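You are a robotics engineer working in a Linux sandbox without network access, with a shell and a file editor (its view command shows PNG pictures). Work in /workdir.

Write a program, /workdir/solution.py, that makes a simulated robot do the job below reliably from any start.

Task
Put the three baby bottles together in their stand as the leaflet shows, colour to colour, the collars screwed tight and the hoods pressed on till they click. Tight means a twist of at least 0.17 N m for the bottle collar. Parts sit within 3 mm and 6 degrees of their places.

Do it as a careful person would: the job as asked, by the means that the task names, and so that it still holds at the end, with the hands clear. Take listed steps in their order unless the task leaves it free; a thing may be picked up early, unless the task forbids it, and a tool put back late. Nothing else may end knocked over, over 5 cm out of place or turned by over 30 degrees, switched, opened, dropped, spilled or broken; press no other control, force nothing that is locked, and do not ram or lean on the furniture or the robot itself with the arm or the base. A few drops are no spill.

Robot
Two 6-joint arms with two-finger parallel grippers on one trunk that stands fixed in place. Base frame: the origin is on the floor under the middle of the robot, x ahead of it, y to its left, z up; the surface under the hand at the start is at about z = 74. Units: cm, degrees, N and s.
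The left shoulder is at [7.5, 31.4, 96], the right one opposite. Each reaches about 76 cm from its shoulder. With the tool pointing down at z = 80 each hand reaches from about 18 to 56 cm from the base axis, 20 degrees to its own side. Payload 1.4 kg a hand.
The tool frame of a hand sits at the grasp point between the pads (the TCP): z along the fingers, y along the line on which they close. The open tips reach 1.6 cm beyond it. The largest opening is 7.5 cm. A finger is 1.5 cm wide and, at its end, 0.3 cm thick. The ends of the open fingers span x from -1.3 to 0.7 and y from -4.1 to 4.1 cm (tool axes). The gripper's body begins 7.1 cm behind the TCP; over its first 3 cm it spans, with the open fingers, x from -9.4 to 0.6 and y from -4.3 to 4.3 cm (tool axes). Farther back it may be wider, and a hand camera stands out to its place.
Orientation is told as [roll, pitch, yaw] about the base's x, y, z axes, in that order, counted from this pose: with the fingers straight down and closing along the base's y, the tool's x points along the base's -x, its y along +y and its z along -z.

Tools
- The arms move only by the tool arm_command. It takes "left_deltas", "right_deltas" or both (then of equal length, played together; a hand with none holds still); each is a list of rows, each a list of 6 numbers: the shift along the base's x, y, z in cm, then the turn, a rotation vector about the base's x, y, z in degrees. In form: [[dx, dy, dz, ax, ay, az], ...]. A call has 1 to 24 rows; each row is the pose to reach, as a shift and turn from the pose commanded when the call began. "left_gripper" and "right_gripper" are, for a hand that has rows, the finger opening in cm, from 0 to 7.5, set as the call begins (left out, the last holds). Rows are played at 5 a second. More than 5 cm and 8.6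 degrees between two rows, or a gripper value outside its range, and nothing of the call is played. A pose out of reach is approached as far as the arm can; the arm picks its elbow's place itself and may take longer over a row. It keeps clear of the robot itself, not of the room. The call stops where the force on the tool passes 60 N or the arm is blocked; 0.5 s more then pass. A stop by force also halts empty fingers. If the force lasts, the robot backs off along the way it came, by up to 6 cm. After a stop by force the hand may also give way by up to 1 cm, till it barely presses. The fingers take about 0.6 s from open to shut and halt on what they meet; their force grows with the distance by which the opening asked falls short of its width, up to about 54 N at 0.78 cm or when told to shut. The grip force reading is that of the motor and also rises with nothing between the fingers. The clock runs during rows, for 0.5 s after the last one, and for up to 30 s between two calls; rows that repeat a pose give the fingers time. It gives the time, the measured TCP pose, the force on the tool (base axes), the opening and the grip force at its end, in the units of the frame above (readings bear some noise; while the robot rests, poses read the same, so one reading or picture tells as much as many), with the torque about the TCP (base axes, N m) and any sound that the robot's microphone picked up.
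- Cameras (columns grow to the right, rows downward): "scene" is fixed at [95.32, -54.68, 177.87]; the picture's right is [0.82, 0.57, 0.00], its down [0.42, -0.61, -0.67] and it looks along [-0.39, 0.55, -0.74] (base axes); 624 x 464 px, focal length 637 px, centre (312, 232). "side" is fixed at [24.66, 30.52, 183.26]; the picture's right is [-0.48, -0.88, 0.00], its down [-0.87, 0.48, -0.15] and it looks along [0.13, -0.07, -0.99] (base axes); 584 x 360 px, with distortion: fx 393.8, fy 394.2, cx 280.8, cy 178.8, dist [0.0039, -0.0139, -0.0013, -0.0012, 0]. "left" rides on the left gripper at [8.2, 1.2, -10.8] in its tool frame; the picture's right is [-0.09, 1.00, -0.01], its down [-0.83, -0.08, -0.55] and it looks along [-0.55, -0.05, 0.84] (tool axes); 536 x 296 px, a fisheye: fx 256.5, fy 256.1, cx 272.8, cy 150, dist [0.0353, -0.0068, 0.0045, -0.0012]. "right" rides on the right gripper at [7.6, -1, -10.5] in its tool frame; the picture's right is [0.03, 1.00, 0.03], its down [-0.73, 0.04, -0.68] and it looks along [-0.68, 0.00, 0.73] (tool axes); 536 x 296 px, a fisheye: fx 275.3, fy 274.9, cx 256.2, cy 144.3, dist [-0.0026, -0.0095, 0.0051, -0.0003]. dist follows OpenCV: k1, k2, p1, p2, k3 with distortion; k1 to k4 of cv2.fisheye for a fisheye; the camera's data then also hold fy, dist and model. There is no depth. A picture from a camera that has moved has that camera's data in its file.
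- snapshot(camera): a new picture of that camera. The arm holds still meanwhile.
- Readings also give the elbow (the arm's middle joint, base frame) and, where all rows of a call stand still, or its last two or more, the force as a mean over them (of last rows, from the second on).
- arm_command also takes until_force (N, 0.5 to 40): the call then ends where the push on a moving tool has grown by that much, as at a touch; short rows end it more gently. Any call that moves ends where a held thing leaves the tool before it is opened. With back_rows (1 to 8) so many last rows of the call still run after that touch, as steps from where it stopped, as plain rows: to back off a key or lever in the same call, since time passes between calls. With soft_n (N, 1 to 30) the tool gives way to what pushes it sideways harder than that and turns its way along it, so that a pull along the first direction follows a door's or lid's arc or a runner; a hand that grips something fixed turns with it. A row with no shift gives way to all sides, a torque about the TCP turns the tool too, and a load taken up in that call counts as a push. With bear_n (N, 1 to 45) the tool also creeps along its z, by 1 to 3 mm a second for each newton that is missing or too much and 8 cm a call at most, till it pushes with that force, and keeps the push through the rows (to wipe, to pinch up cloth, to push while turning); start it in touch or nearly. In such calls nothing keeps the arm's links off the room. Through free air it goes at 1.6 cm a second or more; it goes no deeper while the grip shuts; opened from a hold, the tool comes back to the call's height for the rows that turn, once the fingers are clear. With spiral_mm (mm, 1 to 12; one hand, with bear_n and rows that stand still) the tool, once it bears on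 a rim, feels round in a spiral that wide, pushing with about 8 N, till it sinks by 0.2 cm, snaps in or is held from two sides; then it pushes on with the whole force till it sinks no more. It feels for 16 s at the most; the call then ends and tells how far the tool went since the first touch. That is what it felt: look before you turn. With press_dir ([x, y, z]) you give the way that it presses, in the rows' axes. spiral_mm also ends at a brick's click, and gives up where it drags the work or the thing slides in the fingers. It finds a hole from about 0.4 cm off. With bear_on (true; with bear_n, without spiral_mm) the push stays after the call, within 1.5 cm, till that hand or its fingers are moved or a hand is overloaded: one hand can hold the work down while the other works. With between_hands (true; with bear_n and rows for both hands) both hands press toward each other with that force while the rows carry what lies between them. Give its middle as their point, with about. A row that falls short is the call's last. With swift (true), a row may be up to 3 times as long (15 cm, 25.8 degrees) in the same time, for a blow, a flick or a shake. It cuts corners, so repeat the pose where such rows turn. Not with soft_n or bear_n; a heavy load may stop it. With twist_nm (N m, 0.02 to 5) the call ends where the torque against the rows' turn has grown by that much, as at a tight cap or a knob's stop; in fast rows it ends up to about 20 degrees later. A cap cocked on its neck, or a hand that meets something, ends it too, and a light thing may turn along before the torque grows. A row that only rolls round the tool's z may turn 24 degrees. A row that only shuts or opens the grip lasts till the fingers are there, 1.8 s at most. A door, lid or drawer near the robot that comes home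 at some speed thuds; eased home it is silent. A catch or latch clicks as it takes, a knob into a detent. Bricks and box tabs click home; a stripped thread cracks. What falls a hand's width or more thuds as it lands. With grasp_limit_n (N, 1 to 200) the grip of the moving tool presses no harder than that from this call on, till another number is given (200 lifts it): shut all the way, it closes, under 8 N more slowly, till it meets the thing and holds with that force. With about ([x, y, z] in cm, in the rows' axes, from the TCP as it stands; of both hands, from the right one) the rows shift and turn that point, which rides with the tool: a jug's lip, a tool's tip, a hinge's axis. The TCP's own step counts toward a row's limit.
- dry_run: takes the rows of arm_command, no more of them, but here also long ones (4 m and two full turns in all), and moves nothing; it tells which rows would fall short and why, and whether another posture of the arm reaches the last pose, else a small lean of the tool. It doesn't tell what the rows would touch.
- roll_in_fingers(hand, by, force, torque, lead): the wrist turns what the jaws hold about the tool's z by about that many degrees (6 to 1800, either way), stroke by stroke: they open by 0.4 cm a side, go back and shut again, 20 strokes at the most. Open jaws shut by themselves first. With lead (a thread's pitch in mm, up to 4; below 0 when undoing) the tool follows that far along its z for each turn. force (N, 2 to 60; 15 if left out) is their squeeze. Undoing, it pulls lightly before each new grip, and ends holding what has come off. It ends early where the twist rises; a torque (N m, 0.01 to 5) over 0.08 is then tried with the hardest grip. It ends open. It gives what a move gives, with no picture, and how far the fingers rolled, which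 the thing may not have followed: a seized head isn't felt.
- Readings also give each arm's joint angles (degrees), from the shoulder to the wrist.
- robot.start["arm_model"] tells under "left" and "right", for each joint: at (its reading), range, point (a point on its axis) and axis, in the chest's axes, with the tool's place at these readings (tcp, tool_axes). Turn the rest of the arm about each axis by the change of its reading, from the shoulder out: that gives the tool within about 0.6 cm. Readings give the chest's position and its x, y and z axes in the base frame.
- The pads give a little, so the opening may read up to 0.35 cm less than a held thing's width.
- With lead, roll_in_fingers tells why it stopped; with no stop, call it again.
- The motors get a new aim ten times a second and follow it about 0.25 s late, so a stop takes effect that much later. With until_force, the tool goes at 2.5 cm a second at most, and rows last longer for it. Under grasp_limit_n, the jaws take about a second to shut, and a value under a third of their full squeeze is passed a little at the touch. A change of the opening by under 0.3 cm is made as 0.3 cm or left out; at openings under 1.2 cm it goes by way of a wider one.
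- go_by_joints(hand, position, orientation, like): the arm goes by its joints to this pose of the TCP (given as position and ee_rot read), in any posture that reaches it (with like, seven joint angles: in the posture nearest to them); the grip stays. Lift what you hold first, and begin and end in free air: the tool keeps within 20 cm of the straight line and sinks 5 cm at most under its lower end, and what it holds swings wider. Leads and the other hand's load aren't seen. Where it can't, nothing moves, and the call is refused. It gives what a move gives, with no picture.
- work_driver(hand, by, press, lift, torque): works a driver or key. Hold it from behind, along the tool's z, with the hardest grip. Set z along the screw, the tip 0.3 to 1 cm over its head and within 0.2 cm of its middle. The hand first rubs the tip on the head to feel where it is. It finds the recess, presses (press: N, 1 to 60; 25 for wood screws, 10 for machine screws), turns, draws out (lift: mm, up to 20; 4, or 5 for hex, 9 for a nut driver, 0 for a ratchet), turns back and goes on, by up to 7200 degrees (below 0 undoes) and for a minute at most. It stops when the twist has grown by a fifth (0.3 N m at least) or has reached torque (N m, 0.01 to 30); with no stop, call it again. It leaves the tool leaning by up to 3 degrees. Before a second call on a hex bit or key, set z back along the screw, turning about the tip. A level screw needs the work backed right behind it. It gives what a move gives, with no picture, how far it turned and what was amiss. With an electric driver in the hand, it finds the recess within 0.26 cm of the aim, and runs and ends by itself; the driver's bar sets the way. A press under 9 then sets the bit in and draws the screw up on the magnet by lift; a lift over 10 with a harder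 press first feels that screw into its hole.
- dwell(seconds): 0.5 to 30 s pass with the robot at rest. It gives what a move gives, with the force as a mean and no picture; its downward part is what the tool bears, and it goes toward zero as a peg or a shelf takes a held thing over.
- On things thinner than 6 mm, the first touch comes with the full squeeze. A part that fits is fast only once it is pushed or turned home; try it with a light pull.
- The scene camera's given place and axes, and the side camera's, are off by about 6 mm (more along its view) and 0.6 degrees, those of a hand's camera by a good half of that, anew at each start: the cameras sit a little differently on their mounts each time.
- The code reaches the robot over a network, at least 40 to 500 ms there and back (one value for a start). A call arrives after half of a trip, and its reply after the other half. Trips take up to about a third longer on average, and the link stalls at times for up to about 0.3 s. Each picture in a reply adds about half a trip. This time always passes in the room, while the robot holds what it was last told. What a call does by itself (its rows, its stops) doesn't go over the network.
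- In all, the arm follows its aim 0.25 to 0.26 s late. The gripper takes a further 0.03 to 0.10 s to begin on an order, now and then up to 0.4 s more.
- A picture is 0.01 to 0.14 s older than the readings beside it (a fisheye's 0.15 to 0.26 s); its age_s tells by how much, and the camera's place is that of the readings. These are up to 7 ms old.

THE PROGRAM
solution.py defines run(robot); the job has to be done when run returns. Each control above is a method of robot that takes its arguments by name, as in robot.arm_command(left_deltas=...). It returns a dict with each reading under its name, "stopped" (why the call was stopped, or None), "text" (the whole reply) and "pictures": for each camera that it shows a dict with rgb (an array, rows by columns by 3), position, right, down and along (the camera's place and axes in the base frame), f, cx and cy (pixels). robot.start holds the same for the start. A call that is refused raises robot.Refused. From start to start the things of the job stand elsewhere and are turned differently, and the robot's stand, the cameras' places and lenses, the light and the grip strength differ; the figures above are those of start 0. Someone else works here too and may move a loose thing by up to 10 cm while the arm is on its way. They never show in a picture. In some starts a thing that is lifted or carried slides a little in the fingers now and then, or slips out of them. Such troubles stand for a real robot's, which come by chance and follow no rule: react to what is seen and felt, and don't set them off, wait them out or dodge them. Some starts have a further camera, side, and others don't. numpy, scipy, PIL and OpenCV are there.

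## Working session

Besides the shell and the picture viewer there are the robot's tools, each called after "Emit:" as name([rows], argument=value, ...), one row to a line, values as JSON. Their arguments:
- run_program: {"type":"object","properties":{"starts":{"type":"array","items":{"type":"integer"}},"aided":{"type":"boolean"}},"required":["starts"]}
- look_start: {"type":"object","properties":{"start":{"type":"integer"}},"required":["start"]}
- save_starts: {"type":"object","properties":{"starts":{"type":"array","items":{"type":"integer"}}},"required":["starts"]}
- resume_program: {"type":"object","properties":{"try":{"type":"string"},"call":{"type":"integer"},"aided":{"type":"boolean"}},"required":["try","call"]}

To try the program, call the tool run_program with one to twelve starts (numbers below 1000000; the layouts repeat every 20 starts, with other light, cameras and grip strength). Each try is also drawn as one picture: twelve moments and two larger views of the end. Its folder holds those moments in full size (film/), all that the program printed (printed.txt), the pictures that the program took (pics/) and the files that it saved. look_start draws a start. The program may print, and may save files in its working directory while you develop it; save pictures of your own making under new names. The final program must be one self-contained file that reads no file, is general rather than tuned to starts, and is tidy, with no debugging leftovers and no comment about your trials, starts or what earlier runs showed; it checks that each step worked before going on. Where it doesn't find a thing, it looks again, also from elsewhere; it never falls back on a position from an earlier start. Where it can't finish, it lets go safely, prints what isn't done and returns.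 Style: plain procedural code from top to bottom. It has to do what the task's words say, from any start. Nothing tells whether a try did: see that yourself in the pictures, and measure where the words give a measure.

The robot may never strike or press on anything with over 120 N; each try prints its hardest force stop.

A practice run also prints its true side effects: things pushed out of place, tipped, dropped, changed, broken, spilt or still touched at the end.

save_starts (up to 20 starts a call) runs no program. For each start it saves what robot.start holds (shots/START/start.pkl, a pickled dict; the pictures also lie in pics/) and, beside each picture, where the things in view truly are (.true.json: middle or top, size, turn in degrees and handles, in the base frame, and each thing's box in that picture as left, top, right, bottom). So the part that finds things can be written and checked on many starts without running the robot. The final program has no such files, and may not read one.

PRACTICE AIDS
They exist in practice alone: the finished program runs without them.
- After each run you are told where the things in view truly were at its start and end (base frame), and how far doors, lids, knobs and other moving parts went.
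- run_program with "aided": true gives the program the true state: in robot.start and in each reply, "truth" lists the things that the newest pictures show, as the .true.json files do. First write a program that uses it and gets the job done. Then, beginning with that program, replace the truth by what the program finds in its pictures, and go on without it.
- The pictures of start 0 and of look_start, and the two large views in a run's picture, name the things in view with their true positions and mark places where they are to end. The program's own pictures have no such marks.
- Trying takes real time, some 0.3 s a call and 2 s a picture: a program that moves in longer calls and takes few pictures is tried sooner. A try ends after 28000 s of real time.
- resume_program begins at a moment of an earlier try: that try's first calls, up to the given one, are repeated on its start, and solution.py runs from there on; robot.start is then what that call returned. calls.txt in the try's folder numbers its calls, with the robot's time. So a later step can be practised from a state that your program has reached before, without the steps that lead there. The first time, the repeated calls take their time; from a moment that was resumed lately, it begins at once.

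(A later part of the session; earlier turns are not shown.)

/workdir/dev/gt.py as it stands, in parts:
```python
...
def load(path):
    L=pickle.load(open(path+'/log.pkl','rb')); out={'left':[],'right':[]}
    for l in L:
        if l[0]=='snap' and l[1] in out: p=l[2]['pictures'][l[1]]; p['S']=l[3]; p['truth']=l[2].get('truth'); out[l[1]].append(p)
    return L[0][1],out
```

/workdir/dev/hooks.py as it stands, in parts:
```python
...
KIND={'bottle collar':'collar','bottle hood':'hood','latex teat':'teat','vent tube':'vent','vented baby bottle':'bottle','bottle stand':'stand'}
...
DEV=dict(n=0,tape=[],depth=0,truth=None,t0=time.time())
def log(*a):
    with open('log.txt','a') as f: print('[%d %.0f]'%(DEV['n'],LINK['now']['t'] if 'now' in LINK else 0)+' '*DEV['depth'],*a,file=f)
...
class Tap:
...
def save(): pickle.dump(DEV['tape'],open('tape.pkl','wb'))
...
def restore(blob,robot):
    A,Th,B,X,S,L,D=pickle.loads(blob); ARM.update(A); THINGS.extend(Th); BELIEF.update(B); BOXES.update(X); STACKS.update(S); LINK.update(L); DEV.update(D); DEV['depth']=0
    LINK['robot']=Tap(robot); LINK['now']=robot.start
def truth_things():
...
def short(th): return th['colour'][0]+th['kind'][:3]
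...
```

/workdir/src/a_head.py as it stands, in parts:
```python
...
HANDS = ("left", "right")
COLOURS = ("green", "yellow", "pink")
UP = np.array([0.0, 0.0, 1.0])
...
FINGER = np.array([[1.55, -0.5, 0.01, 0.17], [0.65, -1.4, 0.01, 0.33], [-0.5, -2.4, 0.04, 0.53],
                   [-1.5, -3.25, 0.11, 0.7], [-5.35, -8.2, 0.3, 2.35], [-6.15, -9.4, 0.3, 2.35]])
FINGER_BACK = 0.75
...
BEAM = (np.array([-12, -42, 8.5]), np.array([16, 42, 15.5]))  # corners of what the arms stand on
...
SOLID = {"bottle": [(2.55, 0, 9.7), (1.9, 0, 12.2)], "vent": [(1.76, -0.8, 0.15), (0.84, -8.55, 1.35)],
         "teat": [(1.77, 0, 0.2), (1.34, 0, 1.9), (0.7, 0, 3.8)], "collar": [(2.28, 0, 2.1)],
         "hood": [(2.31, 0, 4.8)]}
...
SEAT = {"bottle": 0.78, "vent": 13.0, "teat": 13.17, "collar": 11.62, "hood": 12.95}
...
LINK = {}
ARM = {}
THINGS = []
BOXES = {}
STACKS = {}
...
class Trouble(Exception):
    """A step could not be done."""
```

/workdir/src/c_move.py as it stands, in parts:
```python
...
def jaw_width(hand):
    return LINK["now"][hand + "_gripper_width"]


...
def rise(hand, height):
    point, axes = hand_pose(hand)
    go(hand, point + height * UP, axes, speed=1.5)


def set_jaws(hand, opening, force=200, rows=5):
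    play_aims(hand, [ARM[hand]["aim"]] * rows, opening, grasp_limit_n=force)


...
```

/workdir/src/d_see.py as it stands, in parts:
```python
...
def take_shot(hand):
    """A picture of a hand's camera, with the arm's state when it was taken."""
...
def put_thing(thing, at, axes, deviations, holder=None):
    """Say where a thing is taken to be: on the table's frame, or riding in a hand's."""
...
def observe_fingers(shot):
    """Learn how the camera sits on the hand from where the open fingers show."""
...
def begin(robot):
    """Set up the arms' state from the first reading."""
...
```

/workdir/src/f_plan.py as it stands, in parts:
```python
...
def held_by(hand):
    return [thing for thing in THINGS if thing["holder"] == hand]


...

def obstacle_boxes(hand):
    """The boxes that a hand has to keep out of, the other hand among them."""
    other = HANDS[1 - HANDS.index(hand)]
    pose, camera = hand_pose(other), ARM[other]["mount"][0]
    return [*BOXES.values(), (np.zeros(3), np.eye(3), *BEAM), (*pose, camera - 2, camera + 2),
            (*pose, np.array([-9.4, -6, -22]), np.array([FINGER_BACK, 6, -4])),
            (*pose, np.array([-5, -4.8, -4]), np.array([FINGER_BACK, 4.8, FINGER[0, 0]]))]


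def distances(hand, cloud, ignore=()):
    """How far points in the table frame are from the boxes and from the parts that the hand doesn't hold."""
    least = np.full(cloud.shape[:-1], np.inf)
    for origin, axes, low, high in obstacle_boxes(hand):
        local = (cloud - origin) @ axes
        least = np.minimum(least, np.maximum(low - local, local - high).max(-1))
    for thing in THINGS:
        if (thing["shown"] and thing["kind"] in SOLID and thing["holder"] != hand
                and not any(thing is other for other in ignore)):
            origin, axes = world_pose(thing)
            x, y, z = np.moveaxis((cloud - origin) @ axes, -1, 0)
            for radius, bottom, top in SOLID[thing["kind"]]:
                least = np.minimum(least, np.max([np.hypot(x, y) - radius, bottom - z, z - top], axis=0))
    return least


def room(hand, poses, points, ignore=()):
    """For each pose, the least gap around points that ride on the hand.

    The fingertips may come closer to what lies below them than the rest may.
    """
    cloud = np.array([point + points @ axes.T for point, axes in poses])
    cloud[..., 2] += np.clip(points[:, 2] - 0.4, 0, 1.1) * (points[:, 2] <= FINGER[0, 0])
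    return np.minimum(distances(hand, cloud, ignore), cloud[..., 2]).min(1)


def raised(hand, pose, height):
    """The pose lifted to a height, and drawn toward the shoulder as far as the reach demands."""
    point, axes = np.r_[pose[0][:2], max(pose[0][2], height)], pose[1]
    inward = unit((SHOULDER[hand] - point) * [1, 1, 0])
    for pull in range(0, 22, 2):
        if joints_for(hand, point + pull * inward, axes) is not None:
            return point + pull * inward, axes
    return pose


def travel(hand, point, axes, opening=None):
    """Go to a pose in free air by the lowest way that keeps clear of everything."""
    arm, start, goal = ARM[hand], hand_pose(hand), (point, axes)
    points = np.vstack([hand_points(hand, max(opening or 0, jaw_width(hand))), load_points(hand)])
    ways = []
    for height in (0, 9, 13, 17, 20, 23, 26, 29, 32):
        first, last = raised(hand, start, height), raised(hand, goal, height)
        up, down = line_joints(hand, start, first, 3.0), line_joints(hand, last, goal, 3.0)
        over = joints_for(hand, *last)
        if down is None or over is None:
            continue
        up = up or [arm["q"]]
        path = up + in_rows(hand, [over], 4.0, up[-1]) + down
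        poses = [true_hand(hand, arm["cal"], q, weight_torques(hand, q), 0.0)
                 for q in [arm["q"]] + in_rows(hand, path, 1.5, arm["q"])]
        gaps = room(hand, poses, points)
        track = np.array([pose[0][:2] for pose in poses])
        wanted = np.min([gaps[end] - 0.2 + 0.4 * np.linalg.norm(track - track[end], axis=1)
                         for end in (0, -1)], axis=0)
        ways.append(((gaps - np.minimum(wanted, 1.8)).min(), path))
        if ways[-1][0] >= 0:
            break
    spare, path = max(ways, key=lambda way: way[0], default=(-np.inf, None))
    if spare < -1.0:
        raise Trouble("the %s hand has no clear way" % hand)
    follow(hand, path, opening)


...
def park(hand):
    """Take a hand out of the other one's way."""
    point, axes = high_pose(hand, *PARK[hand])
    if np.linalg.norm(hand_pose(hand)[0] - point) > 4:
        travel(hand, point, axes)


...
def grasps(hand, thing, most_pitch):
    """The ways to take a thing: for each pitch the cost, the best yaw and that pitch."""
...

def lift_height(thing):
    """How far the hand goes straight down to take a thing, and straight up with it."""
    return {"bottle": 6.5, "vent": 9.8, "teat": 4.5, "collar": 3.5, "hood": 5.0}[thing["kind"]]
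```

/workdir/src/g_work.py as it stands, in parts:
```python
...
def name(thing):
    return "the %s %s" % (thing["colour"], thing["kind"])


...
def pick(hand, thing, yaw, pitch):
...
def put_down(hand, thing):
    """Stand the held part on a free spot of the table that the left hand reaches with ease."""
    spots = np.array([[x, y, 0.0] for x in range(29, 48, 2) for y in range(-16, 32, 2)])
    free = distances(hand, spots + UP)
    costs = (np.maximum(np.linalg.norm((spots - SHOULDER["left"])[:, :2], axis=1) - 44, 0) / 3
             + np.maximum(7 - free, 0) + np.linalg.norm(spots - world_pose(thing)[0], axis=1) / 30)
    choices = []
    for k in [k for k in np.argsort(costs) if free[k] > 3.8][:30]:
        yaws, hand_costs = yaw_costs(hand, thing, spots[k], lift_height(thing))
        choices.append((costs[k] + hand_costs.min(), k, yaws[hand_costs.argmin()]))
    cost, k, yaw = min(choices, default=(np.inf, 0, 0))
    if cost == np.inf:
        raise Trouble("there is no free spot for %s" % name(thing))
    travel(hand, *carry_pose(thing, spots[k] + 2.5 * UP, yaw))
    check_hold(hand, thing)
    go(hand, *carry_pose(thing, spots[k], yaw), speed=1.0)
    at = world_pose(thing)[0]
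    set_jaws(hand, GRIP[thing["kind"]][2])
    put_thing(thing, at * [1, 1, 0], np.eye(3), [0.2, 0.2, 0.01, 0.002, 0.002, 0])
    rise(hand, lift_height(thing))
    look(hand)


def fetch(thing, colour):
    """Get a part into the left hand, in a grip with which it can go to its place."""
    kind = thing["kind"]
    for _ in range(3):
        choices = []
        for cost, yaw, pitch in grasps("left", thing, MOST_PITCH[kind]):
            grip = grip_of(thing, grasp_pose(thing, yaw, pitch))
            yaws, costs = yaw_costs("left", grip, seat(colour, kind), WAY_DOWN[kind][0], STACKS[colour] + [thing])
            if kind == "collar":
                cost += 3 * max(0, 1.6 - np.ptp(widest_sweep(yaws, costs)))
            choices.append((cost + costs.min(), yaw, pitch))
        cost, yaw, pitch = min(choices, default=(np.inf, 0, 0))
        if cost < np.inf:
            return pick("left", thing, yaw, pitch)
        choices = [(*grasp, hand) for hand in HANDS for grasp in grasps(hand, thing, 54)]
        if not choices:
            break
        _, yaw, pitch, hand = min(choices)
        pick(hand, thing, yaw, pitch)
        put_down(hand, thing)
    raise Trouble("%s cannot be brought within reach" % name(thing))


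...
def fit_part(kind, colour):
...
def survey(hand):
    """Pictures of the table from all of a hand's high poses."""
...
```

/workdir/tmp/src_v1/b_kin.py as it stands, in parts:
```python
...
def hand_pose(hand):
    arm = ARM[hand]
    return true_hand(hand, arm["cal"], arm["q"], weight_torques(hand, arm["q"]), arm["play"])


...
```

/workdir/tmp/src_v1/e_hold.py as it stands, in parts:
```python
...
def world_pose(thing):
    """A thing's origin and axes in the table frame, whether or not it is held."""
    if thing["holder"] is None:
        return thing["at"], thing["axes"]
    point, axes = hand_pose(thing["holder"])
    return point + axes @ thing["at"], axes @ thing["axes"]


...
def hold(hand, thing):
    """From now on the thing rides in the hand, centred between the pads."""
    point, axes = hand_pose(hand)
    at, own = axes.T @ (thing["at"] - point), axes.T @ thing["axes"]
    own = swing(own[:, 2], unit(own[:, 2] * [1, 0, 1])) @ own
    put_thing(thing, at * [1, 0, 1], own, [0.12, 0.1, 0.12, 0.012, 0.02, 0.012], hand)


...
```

```bash
cd /workdir && cat dev/hooks.py dev/run_truth.py dev/fake.py dev/mk.sh dev/gt.py dev/mont.py; ls runs shots shots/0 shots/0/pics
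```

```text
# ---------------- dev hooks
import pickle, time, os, traceback, copy
np.set_printoptions(precision=2,suppress=True,linewidth=200)
KIND={'bottle collar':'collar','bottle hood':'hood','latex teat':'teat','vent tube':'vent','vented baby bottle':'bottle','bottle stand':'stand'}
MID={'collar':1.05,'hood':2.42,'teat':1.9,'vent':-3.6,'bottle':6.1,'stand':1.7}
DEV=dict(n=0,tape=[],depth=0,truth=None,t0=time.time())
def log(*a):
    with open('log.txt','a') as f: print('[%d %.0f]'%(DEV['n'],LINK['now']['t'] if 'now' in LINK else 0)+' '*DEV['depth'],*a,file=f)
def extra(S):
    return [l for l in S['text'].split('\n') if not any(l.startswith(k) for k in ('t:','left_','right_','chest','left joints','right joints'))]
def slim(r):
    r=dict(r); r['pictures']={c:{k:v for k,v in p.items() if k!='rgb'} for c,p in (r.get('pictures') or {}).items()}; return r
class Tap:
    def __init__(s,r): s._r=r; s.start=r.start; s.Refused=r.Refused; DEV['truth']=r.start.get('truth') or DEV['truth']; DEV['tape'].append(('start',{},slim(r.start),DEV['n']))
    def __getattr__(s,name):
        def f(**k):
            try: r=getattr(s._r,name)(**k)
            except s.Refused as e: log('   !! REFUSED',name,e); DEV['tape'].append((name,k,None,DEV['n'])); raise
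            DEV['n']+=1
            DEV['tape'].append((name,k,slim(r),DEV['n']))
            if r.get('truth'): DEV['truth']=r['truth']
            if name!='snapshot' and (r.get('stopped') or extra(r)): log('   !!',name,extra(r))
            return r
        return f
def save(): pickle.dump(DEV['tape'],open('tape.pkl','wb'))
def checkpoint():
    os.makedirs('ck',exist_ok=True); pickle.dump((ARM,THINGS,BELIEF,BOXES,STACKS,{k:v for k,v in LINK.items() if k not in('robot','now')},{k:v for k,v in DEV.items() if k not in('tape','t0')}),open('ck/%d.pkl'%DEV['n'],'wb'))
def restore(blob,robot):
    A,Th,B,X,S,L,D=pickle.loads(blob); ARM.update(A); THINGS.extend(Th); BELIEF.update(B); BOXES.update(X); STACKS.update(S); LINK.update(L); DEV.update(D); DEV['depth']=0
    LINK['robot']=Tap(robot); LINK['now']=robot.start
def truth_things():
    T=[t for t in DEV['truth'] if t['name'] in KIND]; cnt={}
    for i,t in enumerate(T):
        k=KIND[t['name']]; cnt[k]=cnt.get(k,-1)+1
        th=dict(kind=k,colour='tan' if k in('teat','stand') else COLOURS[cnt[k]])
        put_thing(th,np.r_[t['centre'][:2],10.05 if k=='vent' else 0],about(2,np.radians(t['yaw'])) if k=='stand' else np.eye(3),[.1,.1,.1 if k=='vent' else .01,.002,.002,.01 if k=='stand' else 0])
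        if k=='stand': th['holes']=dict(zip(COLOURS,(-8.5,0,8.5)))
    V=np.array([t['at'] for t in THINGS if t['kind']=='vent']); d=V[V[:,1].argmax()]-V[V[:,1].argmin()]
    BOXES['rack']=(V.mean(0)*[1,1,0],about(2,np.arctan2(d[1],d[0])),RACK_SIZE*[-1,-1,0],RACK_SIZE); log('truth things',len(T))
def tv(th):
    L=[t for t in DEV['truth'] or [] if KIND.get(t['name'])==th['kind']]
    if not L: return None
    a,A=world_pose(th); m=a+A[:,2]*MID[th['kind']]+DEV['z0']*UP; t=min(L,key=lambda t:np.linalg.norm(np.array(t['centre'])-m)); return t,m-t['centre']
def short(th): return th['colour'][0]+th['kind'][:3]
def tr(th):
    a,A=world_pose(th); x=tv(th); s='%s at %s tilt %.1f'%(short(th),a,np.degrees(np.arccos(min(1,A[2,2]))))
    if x: s+=' err %s truetilt %d'%(x[1],x[0]['tilt'])
    if th['holder']: s+=' inhand %s %.1f'%(th['at'],np.degrees(grip_pitch(th)))
    return s
def state(h):
    p,R=hand_pose(h); n=LINK['now']
    return '%s tcp %s F %s M %s w %.2f g %.1f'%(h,p,n[h+'_force'],n[h+'_moment'],n[h+'_gripper_width'],n[h+'_grip_force'])
def overlay(shot,tag='',sc=2,write=True):
    im=cv2.resize(shot['rgb'][...,::-1],None,fx=sc,fy=sc,interpolation=cv2.INTER_CUBIC); S=in_sight(shot,THINGS)
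    for th,o,a in S:
        if unit(o+2*a[:,2])[2]<.3: continue
        for u in project(shot,visible_edges(shot,th,o,a,S)[0]): cv2.circle(im,tuple(np.round((u+.5)*sc-.5).astype(int)),1,{True:(0,0,255),False:(255,0,255),None:(255,255,0)}[th.get('seen')],-1)
    if write:
        os.makedirs('ov',exist_ok=True); cv2.imwrite('ov/%04d_%s%s.jpg'%(DEV['n'],shot['hand'],tag),im,[cv2.IMWRITE_JPEG_QUALITY,90])
    return im
def fmt(x):
    if isinstance(x,dict): return short(x) if 'colour' in x else '{}'
    if isinstance(x,float): return '%.2f'%x
    if isinstance(x,np.ndarray): return str(x) if x.ndim==1 else 'R'
    if isinstance(x,(tuple,list)): return '('+' '.join(map(fmt,x))+')'
    return str(x)
def trace(nm,after=None,ck=False):
    if nm not in globals(): return
    fn=globals()[nm]
    def f(*a,**k):
        if ck and not DEV.get('replay'): checkpoint(); save()
        log(nm,*map(fmt,a),'real %.0f cpu %.0f'%(time.time()-DEV['t0'],time.process_time()) if ck else ''); DEV['depth']+=1
        try:
            r=fn(*a,**k)
            if after: log('->',after(r,*a))
            return r
        except Trouble as e:
            if not getattr(e,'logged',0): e.logged=1; log('TROUBLE',e,*[tr(x) for x in a if isinstance(x,dict) and 'index' in x])
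            raise
        finally: DEV['depth']-=1
    globals()[nm]=f
_look=look
def look(hand,shot=None):
    s=_look(hand,shot)
    if DEV.get('overlay'): overlay(s)
    log('look',hand[0],' '.join('%s:%s%.0f'%(short(t),'' if t['seen'] else 'X',100*t['match']) for t in THINGS if t.get('seen') is not None),*['| '+tr(t) for t in held_by(hand)[:1]])
    return s
trace('fit_part',ck=True)
for nm in ('pick','put_down'): trace(nm,lambda r,h,t,*a:tr(t))
trace('take_hold',lambda r,h,t,*a:tr(t)+' '+state(h))
for nm in ('lower','screw_down','tighten','press_home'): trace(nm,lambda r,t,c,*a:tr(t)+' seat %s '%seat(c,t['kind'])+state('left')+' || '+' '.join('%s%s'%(short(x),tv(x)[1]) for x in STACKS[c] if tv(x)))
trace('check_seated',lambda r,t,c,*a:tr(t))
trace('twist',lambda r,*a:str(r)+state('left')+state('right'))
trace('meeting_place',lambda r,*a:fmt(r))
trace('survey')
def run(robot):
  try:
    if 'STATE' in globals():
        import base64,zlib; restore(zlib.decompress(base64.b64decode(STATE)),robot)
    else:
        begin(Tap(robot)); DEV['z0']=[t for t in DEV['truth'] if t['name']=='bottle stand'][0]['foot_top_z'][0]; truth_things()
        for h in HANDS: observe_fingers(take_shot(h))
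        survey('left'); survey('right')
    for kind in SEAT:
        for colour in COLOURS:
            if not any(t['kind']==kind for t in STACKS[colour]): fit_part(kind,colour)
    park('left'); log('DONE real %.0f'%(time.time()-DEV['t0']))
  except Exception: log(traceback.format_exc()[-600:])
  finally: save()
# kinematic stand-in: checks planning offline on a saved start (no pictures)
import sys,os,pickle,json,numpy as np
os.makedirs('/workdir/tmp/fake',exist_ok=True)
def go(s):
    os.chdir('/workdir'); ns={'__name__':'sol'}; exec(compile(open('solution.py').read(),'/workdir/solution.py','exec'),ns); Rot=ns['Rotation']
    S=pickle.load(open(f'shots/{s}/start.pkl','rb')); T=[]
    import glob
    L=[json.load(open(f))['things'] for f in glob.glob(f'shots/{s}/pics/*.true.json')]; T=[t for t in max(L,key=lambda l:sum(t['name'] in ns['KIND'] for t in l))]
    for l in L: T+=[t for t in l if not any(t.get('centre')==u.get('centre') for u in T)]
    S['truth']=T; os.chdir('tmp/fake')
    if os.path.exists('log.txt'): os.remove('log.txt')
    now={k:v for k,v in S.items() if k not in('pictures','truth')}; now['text']='t:'; now['stopped']=None
    class R:
        start=S; Refused=type('Refused',(Exception,),{})
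        def arm_command(s,**k):
            now.pop('heard',None)
            for h in ('left','right'):
                if h+'_deltas' in k:
                    rows=np.array(k[h+'_deltas']); assert len(rows)<=24; A=np.vstack([np.zeros(6),rows]); Rs=Rot.from_rotvec(A[:,3:],degrees=True)
                    assert np.linalg.norm(np.diff(A[:,:3],axis=0),axis=1).max()<5 and np.degrees((Rs[1:]*Rs[:-1].inv()).magnitude()).max()<8.6
                    now[h+'_position']=list(np.array(now[h+'_position'])+rows[-1,:3]); now[h+'_ee_rot']=list((Rs[-1]*Rot.from_euler('xyz',now[h+'_ee_rot'],degrees=True)).as_euler('xyz',degrees=True)); now['t']+=len(rows)*.2+.7
                    if h+'_gripper' in k:
                        g=k[h+'_gripper']
                        if g==0:
                            p=ns['hand_pose'](h)[0]; th=min([t for t in ns['THINGS'] if t['kind']!='stand'],key=lambda t:np.linalg.norm(ns['world_pose'](t)[0]+[0,0,ns['GRIP'][t['kind']][0]+1.6]-p)); g=ns['GRIP'][th['kind']][1]
                        now[h+'_gripper_width']=g
            now['left_moment']=[0,0,.6]
            if abs(now['left_gripper_width']-2)<.01 and ns['hand_pose']('left')[0][2]<18.5: now['heard']='snap'
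            return dict(now)
        def dwell(s,**k): return dict(now)
    def _look(h,shot=None):
        for t in ns['THINGS']:
            t['seen']=True; t['match']=1
            if t['kind']=='stand': ns['BOXES']['stand']=(t['at'],t['axes'],ns['STAND_SIZE']*[-1,-1,0],ns['STAND_SIZE'])
    ns['look']=_look; ns['take_shot']=lambda h:None; ns['observe_fingers']=lambda s:None; ns['DEAD_BAND']=ns['DEAD_BAND']*0; ns['checkpoint']=ns['save']=lambda:None
    bd=ns['bearing_down']; ns['bearing_down']=lambda h,q,f: bd(h,q,f) if now['left_gripper_width']==2 else q
    ns['run'](R()); os.rename('log.txt',f'log{s}.txt'); L=open(f'log{s}.txt').read().split('\n')
    print(s,' '.join('%s%s:%.0f'%(l.split()[3][0].upper(),l.split()[4],np.degrees(float(l.split()[6]))) for l in L if ' pick ' in l)); print('   ',[l for l in L if 'TROUBLE' in l],L[-2] if 'DONE' in L[-2] else '\n'.join(L[-9:]))
for s in sys.argv[1:]: go(int(s))
#!/bin/bash
cd /workdir; cat src/[a-y]_*.py dev/hooks.py "$@" > solution.py; python3 -c "import ast;ast.parse(open('solution.py').read())"
import sys; sys.path.insert(0,'/workdir/dev')
from vis0 import *
import base1 as B, pickle
np.set_printoptions(precision=2,suppress=True,linewidth=170)
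KIND={'bottle collar':'collar','bottle hood':'hood','latex teat':'teat','vent tube':'vent','vented baby bottle':'bottle','bottle stand':'stand'}
def objs_of(truth):
    O=[]
    for t in truth:
        k=KIND.get(t['name'])
        if not k: continue
        z=t['foot_top_z'][0] if k!='vent' else t['foot_top_z'][1]-SH['vent'][:,1].max()
        O.append(dict(kind=k,p=np.r_[t['centre'][:2],z],R=B.Rz(np.radians(t['yaw'])) if k=='stand' else np.eye(3)))
    return O
def finger_mask(pics):
    m=np.max([cv2.GaussianBlur(p['rgb'].max(2),(0,0),1) for p in pics],0) if len(pics)<4 else np.percentile([cv2.GaussianBlur(p['rgb'].max(2),(0,0),1) for p in pics],80,axis=0)
    d=(m<np.percentile(m,50)*.6).astype(np.uint8); d[230:]=1
    return cv2.dilate(d,np.ones((9,9),np.uint8))>0
def model_pts(pic,c,Rc,O,mask,px=2.5):
    res=[]
    for j,o in enumerate(O):
        oc=Rc.T@(o['p']-c)
        if np.arctan2(np.hypot(oc[0],oc[1]),oc[2])>1.25: continue
        step=px*np.linalg.norm(oc)/pic['f']; cl=o['R'].T@(c-o['p'])
        if o['kind']=='stand': X,T,N,s=stand_outline(cl,step)
        else: X,T,N,s=outline(SH[o['kind']],cl,step,creases=(5,) if o['kind']=='collar' else ())
        Xw=X@o['R'].T+o['p']; k=np.ones(len(X),bool)
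        for o2 in O:
            if o2 is not o and o2['kind'] in SH and np.linalg.norm(np.cross(o2['p']-c,o['p']-c))/np.linalg.norm(o['p']-c)<22:
                k&=~blocked(SH[o2['kind']],Xw-o2['p'],c-o2['p'],-.15)
        Xc=(Xw-c)@Rc; uv,n=image_pts(pic,Xc,T@o['R'].T@Rc,N@o['R'].T@Rc)
        k&=(uv[:,0]>4)&(uv[:,0]<531)&(uv[:,1]>4)&(uv[:,1]<291)&(np.hypot(*Xc[:,:2].T)<Xc[:,2]*1.6)
        k[k]&=~mask[uv[k,1].astype(int),uv[k,0].astype(int)]
        if k.sum()>5: res.append(dict(j=j,kind=o['kind'],Xw=Xw[k],Xc=Xc[k],uv=uv[k],n=n[k],s=s[k],N=N[k],X=X[k]))
    return res
def cam_of(pic):
    U,_,V=np.linalg.svd(np.c_[pic['right'],pic['down'],pic['along']]); return np.array(pic['position'],float),U@V
def fit_pose(pic,O,mask,init=None):
    if 'feat' not in pic: prep(pic)
    c0,R0=cam_of(pic); c,Rc=(c0.copy(),R0.copy()) if init is None else init
    for it,(mode,L) in enumerate([('g',28),('g',8),('o',7),('o',3),('e',3),('e',2),('e',1.5),('e',1.5)][0 if init is None else 3:]):
        M=model_pts(pic,c,Rc,O,mask)
        if not M: return None
        A=[];b=[];w=[]
        if mode=='g':
            D,sc=shift_score(pic,np.concatenate([m['uv'] for m in M])[::2],np.concatenate([m['n'] for m in M])[::2],L,2 if L>10 else 1); d=D[sc.argmax()]
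        for m in M:
            J=jac(pic,m['Xc'],m['n'])@Rc.T
            if mode=='o':
                D,sc=shift_score(pic,m['uv'],m['n'],L); d=D[sc.argmax()]
            if mode=='e': e,g=edge_search(pic,m['uv'],m['n'],L); wt=g/(g+3)
            else: e=m['n']@d; wt=np.ones(len(e))*(.3 if mode=='g' else max(sc.max(),0)**2)
            if m['kind']=='bottle': wt=wt*.2
            m['e']=e;m['w']=wt
            A.append(np.c_[-J,-np.cross(m['Xw']-c,J)]);b.append(e);w.append(wt)
        A=np.concatenate(A);b=np.concatenate(b);w=np.concatenate(w)
        P=np.diag([1/.6**2]*3+[1/.07**2]*3)*(3 if mode=='e' else 30); x0=np.r_[c0-c,Rot.from_matrix(R0@Rc.T).as_rotvec()]; x=np.zeros(6)
        for _ in range(5):
            ww=w/(1+((b-A@x)/(.6 if mode=='e' else 3))**2) if _ or mode=='e' else w
            H=A.T@(A*ww[:,None])+P; x=np.linalg.solve(H,A.T@(ww*b)+P@x0)
        c=c+x[:3];Rc=rv(x[3:])@Rc
    return dict(c=c,R=Rc,M=M,q=np.mean((np.abs(b)<.8)&(w>.05)),n=len(b),H=H)
def draw(pic,M,sc=3):
    im=cv2.resize(pic['rgb'][...,::-1],None,fx=sc,fy=sc,interpolation=cv2.INTER_CUBIC)
    for m in M:
        for u in m['uv']: cv2.circle(im,tuple(np.round((u+.5)*sc-.5).astype(int)),1,(0,0,255),-1)
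    return im
def load(path):
    L=pickle.load(open(path+'/log.pkl','rb')); out={'left':[],'right':[]}
    for l in L:
        if l[0]=='snap' and l[1] in out: p=l[2]['pictures'][l[1]]; p['S']=l[3]; p['truth']=l[2].get('truth'); out[l[1]].append(p)
    return L[0][1],out
import cv2,sys,numpy as np,glob,os
def mont(files,out,cols=3,scale=1.0,crop=None):
    ims=[]
    for f in files:
        i=cv2.imread(f) if isinstance(f,str) else f
        if crop: i=i[crop[1]:crop[3],crop[0]:crop[2]]
        i=cv2.resize(i,None,fx=scale,fy=scale,interpolation=cv2.INTER_CUBIC)
        if isinstance(f,str): cv2.putText(i,os.path.basename(f)[:-4],(3,14),0,0.5,(0,0,255),1)
        ims.append(i)
    h=max(i.shape[0] for i in ims); w=max(i.shape[1] for i in ims)
    rows=(len(ims)+cols-1)//cols
    M=np.zeros((rows*h,cols*w,3),np.uint8)
    for k,i in enumerate(ims): M[k//cols*h:k//cols*h+i.shape[0],k%cols*w:k%cols*w+i.shape[1]]=i
    cv2.imwrite(out,M)
if __name__=='__main__':
    mont(sys.argv[4:],sys.argv[1],int(sys.argv[2]),float(sys.argv[3]))
runs:
003_start0
004_start0
004_start1
004_start5
005_start15
006_start10
006_start17
006_start3
006_start7
007_start0
008_start0
009_start0
010_start0
011_start0
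012_start0
013_start0
014_start0
015_start0
016_start0
017_start0
018_start0
019_start0
020_start0

shots:
0
1
10
11
12
13
14
15
16
17
18
19
2
20
21
22
23
28
3
4
5
6
7
9

shots/0:
pics
start.pkl

shots/0/pics:
000_left.json
000_left.png
000_left.true.json
000_right.json
000_right.png
000_right.true.json
000_scene.json
000_scene.png
000_scene.true.json
000_side.json
000_side.png
000_side.true.json
```

View /workdir/start0/pics/000_scene.png

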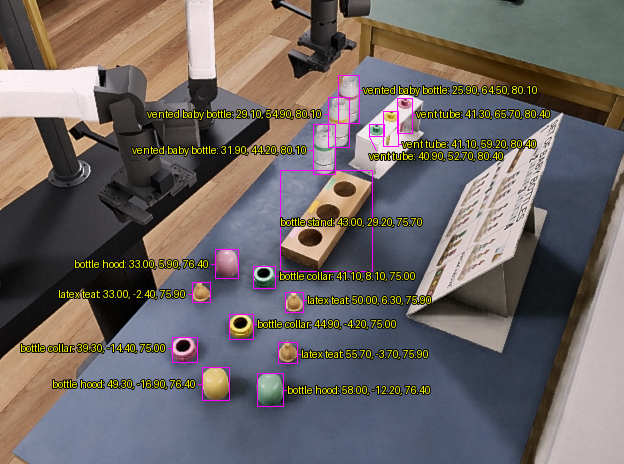

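```bash
cd /workdir && bash dev/mk.sh dev/run_truth.py 2>&1; cat dev/run_truth.py | head -3; time python3 dev/fake.py 0; tail -30 tmp/fake/log0.txt | cut -c1-200
```

```text
def run(robot):
  try:
    if 'STATE' in globals():
0 Lgbot:10 Lybot:10 Lpbot:10 Lgven:10 Lyven:14 Lpven:22 Lttea:10 Lttea:10 Lttea:30 Lgcol:10 Lycol:14 Lpcol:22 Rghoo:22 Rghoo:14 Rghoo:14
    ['[305 639]  TROUBLE the green hood cannot be brought within reach']     r=fn(*a,**k)
  File "/workdir/solution.py", line 1352, in fit_part
    fetch(thing, colour)
    ~~~~~^^^^^^^^^^^^^^^
  File "/workdir/solution.py", line 1167, in fetch
    raise Trouble("%s cannot be brought within reach" % name(thing))
sol.Trouble: the green hood cannot be brought within reach


[284 605]    -> ghoo at [ 58.01 -12.22   0.  ] tilt 0.0 err [ 0.01 -0.02  0.02] truetilt 0 inhand [0.72 0.   2.85] 22.0 right tcp [ 57.63 -12.35   2.92] F [-0.4, 0.1, 0.0] M [-0.03, -0.06, -0.04] w 4.
[285 607]   -> ghoo at [ 58.  -12.2   5. ] tilt 0.0 err [-0.   -0.    5.02] truetilt 0 inhand [0.72 0.   2.85] 22.0
[285 607]  put_down right ghoo 
[289 614]   -> ghoo at [43.01  5.98 -0.  ] tilt 0.0 err [10.01  0.08  0.02] truetilt 0
[289 614]  pick right ghoo 0.77 0.24 
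[290 615]   take_hold right ghoo 0.77 0.24 
[292 619]    -> ghoo at [43.01  5.98  0.  ] tilt 0.0 err [10.01  0.08  0.02] truetilt 0 inhand [0.41 0.   2.87] 14.0 right tcp [42.8   5.77  2.89] F [-0.4, 0.1, 0.0] M [-0.03, -0.06, -0.04] w 4.52 g 0
[293 620]   -> ghoo at [43.02  5.97  5.  ] tilt 0.0 err [10.02  0.07  5.02] truetilt 0 inhand [0.41 0.   2.87] 14.0
[293 620]  put_down right ghoo 
[297 626]   -> ghoo at [43.02  5.98  0.  ] tilt 0.0 err [10.02  0.08  0.02] truetilt 0
[297 626]  pick right ghoo 0.77 0.24 
[298 627]   take_hold right ghoo 0.77 0.24 
[300 631]    -> ghoo at [43.02  5.97  0.  ] tilt 0.0 err [10.02  0.07  0.02] truetilt 0 inhand [0.41 0.   2.87] 14.0 right tcp [42.81  5.77  2.89] F [-0.4, 0.1, 0.0] M [-0.03, -0.06, -0.04] w 4.52 g 0
[301 633]   -> ghoo at [43.02  5.97  5.  ] tilt 0.0 err [10.02  0.07  5.02] truetilt 0 inhand [0.41 0.   2.87] 14.0
[301 633]  put_down right ghoo 
[305 639]   -> ghoo at [43.02  5.97  0.  ] tilt 0.0 err [10.02  0.07  0.02] truetilt 0
[305 639]  TROUBLE the green hood cannot be brought within reach
[305 639] Traceback (most recent call last):
  File "/workdir/solution.py", line 1479, in run
    if not any(t['kind']==kind for t in STACKS[colour]): fit_part(kind,colour)
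                                                         ~~~~~~~~^^^^^^^^^^^^^
  File "/workdir/solution.py", line 1447, in f
    r=fn(*a,**k)
  File "/workdir/solution.py", line 1352, in fit_part
    fetch(thing, colour)
    ~~~~~^^^^^^^^^^^^^^^
  File "/workdir/solution.py", line 1167, in fetch
    raise Trouble("%s cannot be brought within reach" % name(thing))
sol.Trouble: the green hood cannot be brought within reach

real	0m13.369s
user	0m13.439s
sys	0m0.128s
```

```bash
cd /workdir && python3 - <<'E'
import re
p='src/f_plan.py'; s=open(p).read()
old=s[s.index('def obstacle_boxes(hand):'):s.index('    for thing in THINGS:\n        if (thing["shown"] and thing["kind"] in SOLID')]
new='''def hand_boxes(hand):
    """The room that a hand takes up, as boxes."""
    pose, camera = hand_pose(hand), ARM[hand]["mount"][0]
    return [(*pose, camera - 2, camera + 2), (*pose, np.array([-9.4, -6, -22]), np.array([FINGER_BACK, 6, -4])),
            (*pose, np.array([-5, -4.8, -4]), np.array([FINGER_BACK, 4.8, FINGER[0, 0]]))]


def distances(hand, cloud, ignore=(), boxes=()):
    """How far points in the table frame are from the boxes and from the parts that the hand doesn't hold."""
    least = np.full(cloud.shape[:-1], np.inf)
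    for origin, axes, low, high in [*BOXES.values(), (np.zeros(3), np.eye(3), *BEAM), *boxes]:
        local = (cloud - origin) @ axes
        least = np.minimum(least, np.maximum(low - local, local - high).max(-1))
'''
s=s.replace(old,new)
s=s.replace('def room(hand, poses, points, ignore=()):','def room(hand, poses, points, ignore=(), boxes=()):').replace('distances(hand, cloud, ignore), cloud','distances(hand, cloud, ignore, boxes), cloud')
s=s.replace('gaps = room(hand, poses, points)\n','gaps = room(hand, poses, points, boxes=hand_boxes(OTHER[hand]))\n')
open(p,'w').write(s)
p='src/g_work.py'; s=open(p).read(); s=s.replace('HANDS[1 - HANDS.index(hand)]','OTHER[hand]'); open(p,'w').write(s)
p='src/a_head.py'; s=open(p).read(); s=s.replace('COLOURS = (','OTHER = {"left": "right", "right": "left"}\nCOLOURS = (',1); open(p,'w').write(s)
E
bash dev/mk.sh dev/run_truth.py; time python3 dev/fake.py 0 1 2 3 4 5 6 7 28 9 10 11 12 13 14 15 16 17 18 19 2>&1 | grep -v '^  File\|^    [a-z~]\|^$' | cut -c1-260
```

```text
0 Lgbot:10 Lybot:10 Lpbot:10 Lgven:10 Lyven:14 Lpven:22 Lttea:10 Lttea:10 Lttea:30 Lgcol:10 Lycol:14 Lpcol:22 Rghoo:22 Lghoo:10 Lyhoo:38 Lphoo:10
    [] [345 713] DONE real 12
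1 Lgbot:10 Lybot:10 Lpbot:10 Lgven:10 Lyven:26 Lpven:18 Lttea:10 Lttea:10 Lttea:14 Lgcol:18 Lycol:26 Lpcol:10 Lghoo:14 Lyhoo:34 Lphoo:30
    [] [342 696] DONE real 13
2 Lgbot:10 Lybot:10 Lpbot:10 Lgven:38 Lyven:42 Lpven:38 Lttea:10 Lttea:14 Lttea:22 Lgcol:22 Lycol:10 Rpcol:10 Lpcol:10 Lghoo:38 Ryhoo:10 Lyhoo:10 Lphoo:26
    [] [357 739] DONE real 14
3 Lgbot:10 Lybot:6 Lpbot:6 Lgven:26 Lyven:14 Lpven:10 Lttea:22 Lttea:10 Lttea:22 Lgcol:10
    ['[146 308]   TROUBLE the right hand has no clear way gcol at [32.   22.   23.84] tilt 0.0 err [-6.4  23.4  23.89] truetilt 0 inhand [0.08 0.   1.99] 10.1']     r=fn(*a,**k)
sol.Trouble: the right hand has no clear way
4 Lgbot:10 Lybot:10 Lpbot:10 Lgven:26 Lyven:26 Lpven:22 Lttea:14 Lttea:10 Lttea:10 Lgcol:34 Lycol:18 Lpcol:10 Rghoo:10 Lghoo:10 Lyhoo:10 Lphoo:26
    [] [350 712] DONE real 12
5 Lgbot:10 Lybot:10 Lpbot:10 Lgven:22 Lyven:14 Lpven:14 Lttea:10 Lttea:10 Lttea:10 Lgcol:34
    ['[161 330]   TROUBLE the right hand has no clear way gcol at [31.98 21.96 23.83] tilt 0.1 err [-0.02 14.96 23.88] truetilt 0 inhand [0.68 0.   1.99] 33.9']     ~~~~^^^^^^^^^
sol.Trouble: the right hand has no clear way
6 Lgbot:10 Lybot:10 Lpbot:10 Lgven:30 Lyven:10 Lpven:18 Lttea:14 Lttea:22 Lttea:30 Lgcol:18 Lycol:10 Lpcol:34 Rghoo:10 Lghoo:18 Lyhoo:10 Lphoo:22
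    [] [350 714] DONE real 12
7 Lgbot:10 Lybot:10 Lpbot:10 Lgven:38 Lyven:14 Lpven:26 Lttea:10 Lttea:10 Lttea:10 Lgcol:34 Lycol:18 Lpcol:14 Lghoo:10 Lyhoo:38 Lphoo:34
    [] [340 693] DONE real 11
28 Lgbot:10 Lybot:6 Lpbot:10 Lgven:38 Lyven:38 Lpven:38 Lttea:10 Lttea:10 Lttea:26 Lgcol:14 Lycol:10 Lpcol:30 Lghoo:10 Ryhoo:30 Lyhoo:10 Lphoo:30
    [] [344 714] DONE real 11
9 Lgbot:10 Lybot:10 Lpbot:10 Lgven:26 Lyven:14 Lpven:14 Lttea:22 Lttea:26 Rttea:18 Lttea:10 Lgcol:10
    ['[157 336]   TROUBLE the right hand has no clear way gcol at [32.   22.   23.84] tilt 0.0 err [ 1.9  15.1  23.89] truetilt 0 inhand [0.06 0.   1.96] 10.0']     r=fn(*a,**k)
sol.Trouble: the right hand has no clear way
10 Lgbot:10 Lybot:10 Lpbot:10 Lgven:38 Lyven:26 Lpven:10 Lttea:10 Lttea:10 Lttea:10 Lgcol:30
    ['[152 315]   TROUBLE the right hand has no clear way gcol at [32.   26.   20.84] tilt 0.0 err [ 4.   12.2  20.89] truetilt 0 inhand [0.57 0.   2.  ] 30.0']     r=fn(*a,**k)
sol.Trouble: the right hand has no clear way
11 Lgbot:22 Lybot:10 Lpbot:14 Lgven:42 Lyven:26 Lpven:34 Lttea:10 Lttea:10 Lttea:18 Lgcol:18 Lycol:34 Lpcol:22 Lghoo:34 Lyhoo:38 Lphoo:38
    [] [345 696] DONE real 11
12 Lgbot:10 Lybot:10 Lpbot:10 Lgven:22 Lyven:30 Lpven:18 Lttea:14 Lttea:22 Lttea:22 Rgcol:10 Lgcol:18 Lycol:22 Lpcol:10 Rghoo:26 Lghoo:18 Lyhoo:10 Lphoo:26
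    [] [360 744] DONE real 15
13 Lgbot:10 Lybot:10 Lpbot:10 Lgven:14 Lyven:34 Lpven:22 Lttea:10 Lttea:10 Lttea:30 Lgcol:22 Lycol:10 Lpcol:34 Lghoo:26 Lyhoo:10 Rphoo:22 Lphoo:14
    [] [357 721] DONE real 13
14 Lgbot:22 Lybot:14 Lpbot:10 Lgven:34 Lyven:22 Lpven:26 Lttea:26 Lttea:14 Rttea:10 Lttea:10 Lgcol:30 Lycol:18 Lpcol:18 Rghoo:34 Lghoo:30 Lyhoo:22 Lphoo:34
    [] [367 750] DONE real 14
15 Lgbot:10 Lybot:6 Lpbot:10 Lgven:10 Lyven:14 Lpven:26 Lttea:10 Lttea:18 Rttea:10 Lttea:14 Lgcol:18 Rycol:10 Lycol:10 Lpcol:18 Rghoo:10 Lghoo:10 Lyhoo:34 Lphoo:18
    [] [371 764] DONE real 14
16 Lgbot:10 Lybot:10 Lpbot:6 Lgven:18 Lyven:22 Lpven:30 Lttea:10 Lttea:10 Lttea:10 Lgcol:14 Lycol:10 Lpcol:34 Lghoo:18 Ryhoo:14 Lyhoo:10 Lphoo:34
    [] [345 717] DONE real 13
17 Lgbot:10 Lybot:10 Lpbot:22 Lgven:50 Lyven:34 Lpven:42 Lttea:14 Lttea:10 Lttea:26 Lgcol:22 Lycol:30 Lpcol:10 Rghoo:10 Lghoo:10 Lyhoo:38 Lphoo:34
    [] [355 728] DONE real 15
18 Lgbot:10 Lybot:10 Lpbot:6 Lgven:38 Lyven:42 Lpven:34 Lttea:10 Lttea:10 Lttea:18 Lgcol:34 Lycol:18 Lpcol:10 Lghoo:14 Lyhoo:38 Rphoo:10 Lphoo:10
    [] [351 710] DONE real 12
19 Lgbot:10 Lybot:10 Lpbot:10 Lgven:34 Lyven:42 Lpven:38 Lttea:10 Lttea:10 Lttea:18 Lgcol:18 Lycol:30 Lpcol:14
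    ['[286 605]  TROUBLE the green hood cannot be brought within reach']     r=fn(*a,**k)
sol.Trouble: the green hood cannot be brought within reach
real	3m51.309s
user	3m49.359s
sys	0m0.504s
```

```bash
cd /workdir && grep -v "look" tmp/fake/log19.txt | tail -32 | head -22 | cut -c1-170; python3 - <<'E'
import json
for t in json.load(open('/workdir/shots/19/pics/000_scene.true.json'))['things']: print(t['name'],t.get('centre'),t.get('yaw'))
E
```

```text
[253 531]   take_hold left pcol 0.60 0.24 
[255 534]    -> pcol at [47.2 10.1 12.1] tilt 0.0 err [13.8   4.3  12.05] truetilt 0 inhand [ 0.19 -0.    2.  ] 14.0 left tcp [46.95  9.93 14.09] F [0.3, -1.0, 0.0] M [0,
[259 546]   take_hold left pcol 0.60 0.24 
[261 549]    -> pcol at [47.2  10.1  12.07] tilt 0.0 err [13.8   4.3  12.02] truetilt 0 inhand [ 0.19 -0.    2.  ] 14.0 left tcp [46.95  9.93 14.06] F [0.3, -1.0, 0.0] M 
[265 560]   take_hold left pcol 0.60 0.24 
[267 563]    -> pcol at [47.2  10.1  12.05] tilt 0.0 err [13.8  4.3 12. ] truetilt 0 inhand [0.19 0.   2.  ] 14.0 left tcp [46.95  9.93 14.04] F [0.3, -1.0, 0.0] M [0, 0,
[269 569]   -> pcol at [47.18 10.09 12.03] tilt 0.1 err [13.78  4.29 11.98] truetilt 0 inhand [0.19 0.   2.  ] 14.0 seat [47.2  10.1  11.62] left tcp [47.13 10.38 14.01] 
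[269 569]  tighten pcol pink 
[270 570]   meeting_place pbot 
[270 570]    -> ([32. 22. 13.] -1.35 0.75)
[275 585]   twist pbot -1.35 
[277 587]    -> Trueleft tcp [31.77 21.83 25.82] F [0.3, -1.0, 0.0] M [0, 0, 0.6] w 4.45 g 0.0right tcp [32.13 22.27 16.5 ] F [0.0, -0.2, 0.5] M [0.02, 0.01, 0.02] w 4.90
[281 596]   lower pbot pink 
[284 602]    -> pbot at [47.21 10.13  0.88] tilt 0.0 err [ 12.11 -31.77   0.88] truetilt 0 inhand [ 2.8  -0.   12.52] 14.0 seat [47.2  10.1   0.78] left tcp [46.94 10.26 
[285 604]   -> pcol at [47.2  10.1  11.62] tilt 0.0 err [13.8   4.3  11.57] truetilt 0 seat [47.2  10.1  11.62] left tcp [46.94 10.26 13.71] F [0.3, -1.0, 0.0] M [0, 0, 0
[285 604]  check_seated pcol pink 
[286 605]   -> pcol at [47.2  10.1  11.62] tilt 0.0 err [13.8   4.3  11.57] truetilt 0
[286 605] fit_part hood green real 10 cpu 230
[286 605]  TROUBLE the green hood cannot be brought within reach
[286 605] Traceback (most recent call last):
  File "/workdir/solution.py", line 1478, in run
    if not any(t['kind']==kind for t in STACKS[colour]): fit_part(kind,colour)
bottle stand [47.2, 18.6, 75.1] -90.0
vented baby bottle [35.1, 41.9, 79.5] -118.0
vent tube [57.9, 47.1, 79.9] -105.0
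latex teat [37.8, 10.7, 75.3] -95.0
vented baby bottle [41.7, 56.9, 79.5] -113.0
vent tube [56.2, 60.0, 79.9] -75.0
latex teat [30.9, -5.4, 75.3] -124.0
vented baby bottle [27.6, 58.9, 79.5] -58.0
vent tube [57.1, 53.5, 79.9] -11.0
latex teat [30.2, -17.1, 75.3] -86.0
bottle collar [39.9, -10.5, 74.5] -96.0
bottle hood [55.6, 9.0, 75.9] -107.0
bottle collar [37.6, -20.2, 74.5] -89.0
bottle hood [43.5, -4.4, 75.9] -110.0
bottle collar [33.4, 5.8, 74.5] -93.0
bottle hood [56.9, -6.3, 75.9] -110.0
```

```bash
cd /workdir && python3 - <<'E'
p='src/f_plan.py'; s=open(p).read()
s=s.replace('''def raised(hand, pose, height):
    """The pose lifted to a height, and drawn toward the shoulder as far as the reach demands."""''','''def raised(hand, pose, height, least_pull):
    """The pose lifted to a height and drawn toward the shoulder, farther if the reach demands it."""''')
s=s.replace("for pull in range(0, 22, 2):","for pull in range(least_pull, 22, 2):")
s=s.replace('''    for height in (0, 9, 13, 17, 20, 23, 26, 29, 32):
        first, last = raised(hand, start, height), raised(hand, goal, height)''','''    for pull, height in itertools.product((0, 10), (0, 9, 13, 17, 20, 23, 26, 29, 32)):
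        first, last = raised(hand, start, height, pull), raised(hand, goal, height, pull)''')
s=s.replace('''def lift_height(thing):''','''def easy_to_take(hands, thing, most_pitch):
    """Whether one of the hands can still take a thing once the bottles are in the stand."""
    BOXES["bottles"] = (*BOXES["stand"][:2], np.array([-11, -2.6, 0]), np.array([11, 2.6, 18]))
    easy = any(grasps(hand, thing, most_pitch) for hand in hands)
    del BOXES["bottles"]
    return easy


def lift_height(thing):''')
open(p,'w').write(s)
p='src/g_work.py'; s=open(p).read()
s=s.replace('''    cost, k, yaw = min(choices, default=(np.inf, 0, 0))
    if cost == np.inf:
        raise Trouble("there is no free spot for %s" % name(thing))
''','''    for cost, k, yaw in sorted(choices):
        if cost < np.inf and easy_to_take(["left"], {**thing, "at": spots[k], "axes": np.eye(3)}, 22):
            break
    else:
        raise Trouble("there is no free spot for %s" % name(thing))
''')
s=s.replace('''        choices = [(*grasp, hand) for hand in HANDS for grasp in grasps(hand, thing, 54)]
        if not choices:
            break
        _, yaw, pitch, hand = min(choices)
        pick(hand, thing, yaw, pitch)
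        put_down(hand, thing)
''','''        bring_nearer(thing)
''')
s=s.replace('''def fetch(thing, colour):''','''def bring_nearer(thing):
    choices = [(*grasp, hand) for hand in HANDS for grasp in grasps(hand, thing, 54)]
    if not choices:
        raise Trouble("%s is out of reach" % name(thing))
    _, yaw, pitch, hand = min(choices)
    pick(hand, thing, yaw, pitch)
    put_down(hand, thing)


def clear_behind_stand():
    """Bring nearer the small parts that the bottles would be in the way of."""
    for thing in list(THINGS):
        if thing["kind"] in ("teat", "collar", "hood") and not easy_to_take(HANDS, thing, 46):
            bring_nearer(thing)


def fetch(thing, colour):''')
open(p,'w').write(s)
p='dev/run_truth.py'; s=open(p).read()
s=s.replace("survey('left'); survey('right')","survey('left'); survey('right'); clear_behind_stand()")
open(p,'w').write(s)
E
bash dev/mk.sh dev/run_truth.py; time python3 dev/fake.py 3 5 9 10 19 14 2>&1 | grep -v '^  File\|^    [a-z~]\|^$' | cut -c1-260
```

```text
3 Lgbot:10 Lybot:6 Lpbot:6 Lgven:26 Lyven:14 Lpven:10 Lttea:22 Lttea:10 Lttea:22 Lgcol:10 Lycol:34 Lpcol:14 Lghoo:38 Lyhoo:34 Lphoo:34
    [] [339 696] DONE real 17
5 Lgbot:10 Lybot:10 Lpbot:10 Lgven:22 Lyven:14 Lpven:14 Lttea:10 Lttea:10 Lttea:10 Lgcol:34 Lycol:22 Lpcol:22 Rghoo:30 Lghoo:10 Lyhoo:14 Lphoo:38
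    [] [362 729] DONE real 19
9 Lgbot:10 Lybot:10 Lpbot:10 Lgven:26 Lyven:14 Lpven:14 Lttea:22 Lttea:26 Rttea:18 Lttea:10 Lgcol:10 Lycol:18 Rpcol:10 Lpcol:10 Lghoo:18 Lyhoo:10 Lphoo:10
    [] [360 742] DONE real 20
10 Lgbot:10 Lybot:10 Lpbot:10 Lgven:38 Lyven:26 Lpven:10 Lttea:10 Lttea:10 Lttea:10 Lgcol:30 Lycol:10 Lpcol:34 Lghoo:26 Lyhoo:22 Rphoo:26 Lphoo:10
    [] [355 724] DONE real 19
19 Lghoo:22 Lgbot:10 Lybot:10 Lpbot:10 Lgven:34 Lyven:42 Lpven:38 Lttea:10 Lttea:10 Lttea:18 Lgcol:18 Lycol:30 Lpcol:14 Lghoo:10 Lyhoo:14 Lphoo:38
    [] [348 713] DONE real 14
14 Lgbot:22 Lybot:14 Lpbot:10 Lgven:34 Lyven:22 Lpven:26 Lttea:26 Lttea:14 Rttea:10 Lttea:10 Lgcol:30 Lycol:18 Lpcol:18 Rghoo:34 Lghoo:30 Lyhoo:22 Lphoo:34
    [] [367 750] DONE real 16
real	1m45.639s
user	1m43.422s
sys	0m0.558s
```

```bash
cd /workdir && cat > dev/run_truth.py <<'E'
def recover_truth():
    for h in HANDS:
        if held_by(h) and jaw_width(h)>0.5: raise Trouble('still holding')
        for t in held_by(h): put_thing(t,world_pose(t)[0],np.eye(3),[.1]*6)
        set_jaws(h,7.5)
        if hand_pose(h)[0][2]<22:
            try: rise(h,5)
            except Trouble: pass
        park(h)
    LINK['robot'].snapshot(camera='scene')
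    placed=[t for s in STACKS.values() for t in s]
    for kind in SEAT:
        T=[t for t in DEV['truth'] if KIND.get(t['name'])==kind]; M=[t for t in THINGS if t['kind']==kind]
        if len(T)!=3: log('only',len(T),kind); continue
        for t,m in zip(T,M):
            if not any(m is p for p in placed) and np.linalg.norm(m['at'][:2]-t['centre'][:2])>.5:
                log('MOVED',short(m),m['at'],'->',t['centre'],t['tilt'])
                if t['tilt']>10: raise Trouble('fallen')
                put_thing(m,np.r_[t['centre'][:2],10.05 if kind=='vent' else 0],np.eye(3),[.1,.1,.01,.002,.002,0])
def run(robot):
  try:
    DEV['overlay']=True
    if 'STATE' in globals():
        import base64,zlib; restore(zlib.decompress(base64.b64decode(STATE)),robot)
    else:
        begin(Tap(robot)); DEV['z0']=[t for t in DEV['truth'] if t['name']=='bottle stand'][0]['foot_top_z'][0]; truth_things()
        for h in HANDS: observe_fingers(take_shot(h))
        survey('left'); survey('right'); clear_behind_stand()
    for kind in SEAT:
        for colour in COLOURS:
            for k in range(3):
                try:
                    if not any(t['kind']==kind for t in STACKS[colour]): fit_part(kind,colour)
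                    break
                except Trouble:
                    recover_truth()
            else: raise Trouble('gave up')
    park('left'); log('DONE real %.0f'%(time.time()-DEV['t0']))
  except Exception: log(traceback.format_exc()[-600:])
  finally: save()
E
bash dev/mk.sh dev/run_truth.py
```

```text
(no output)
```

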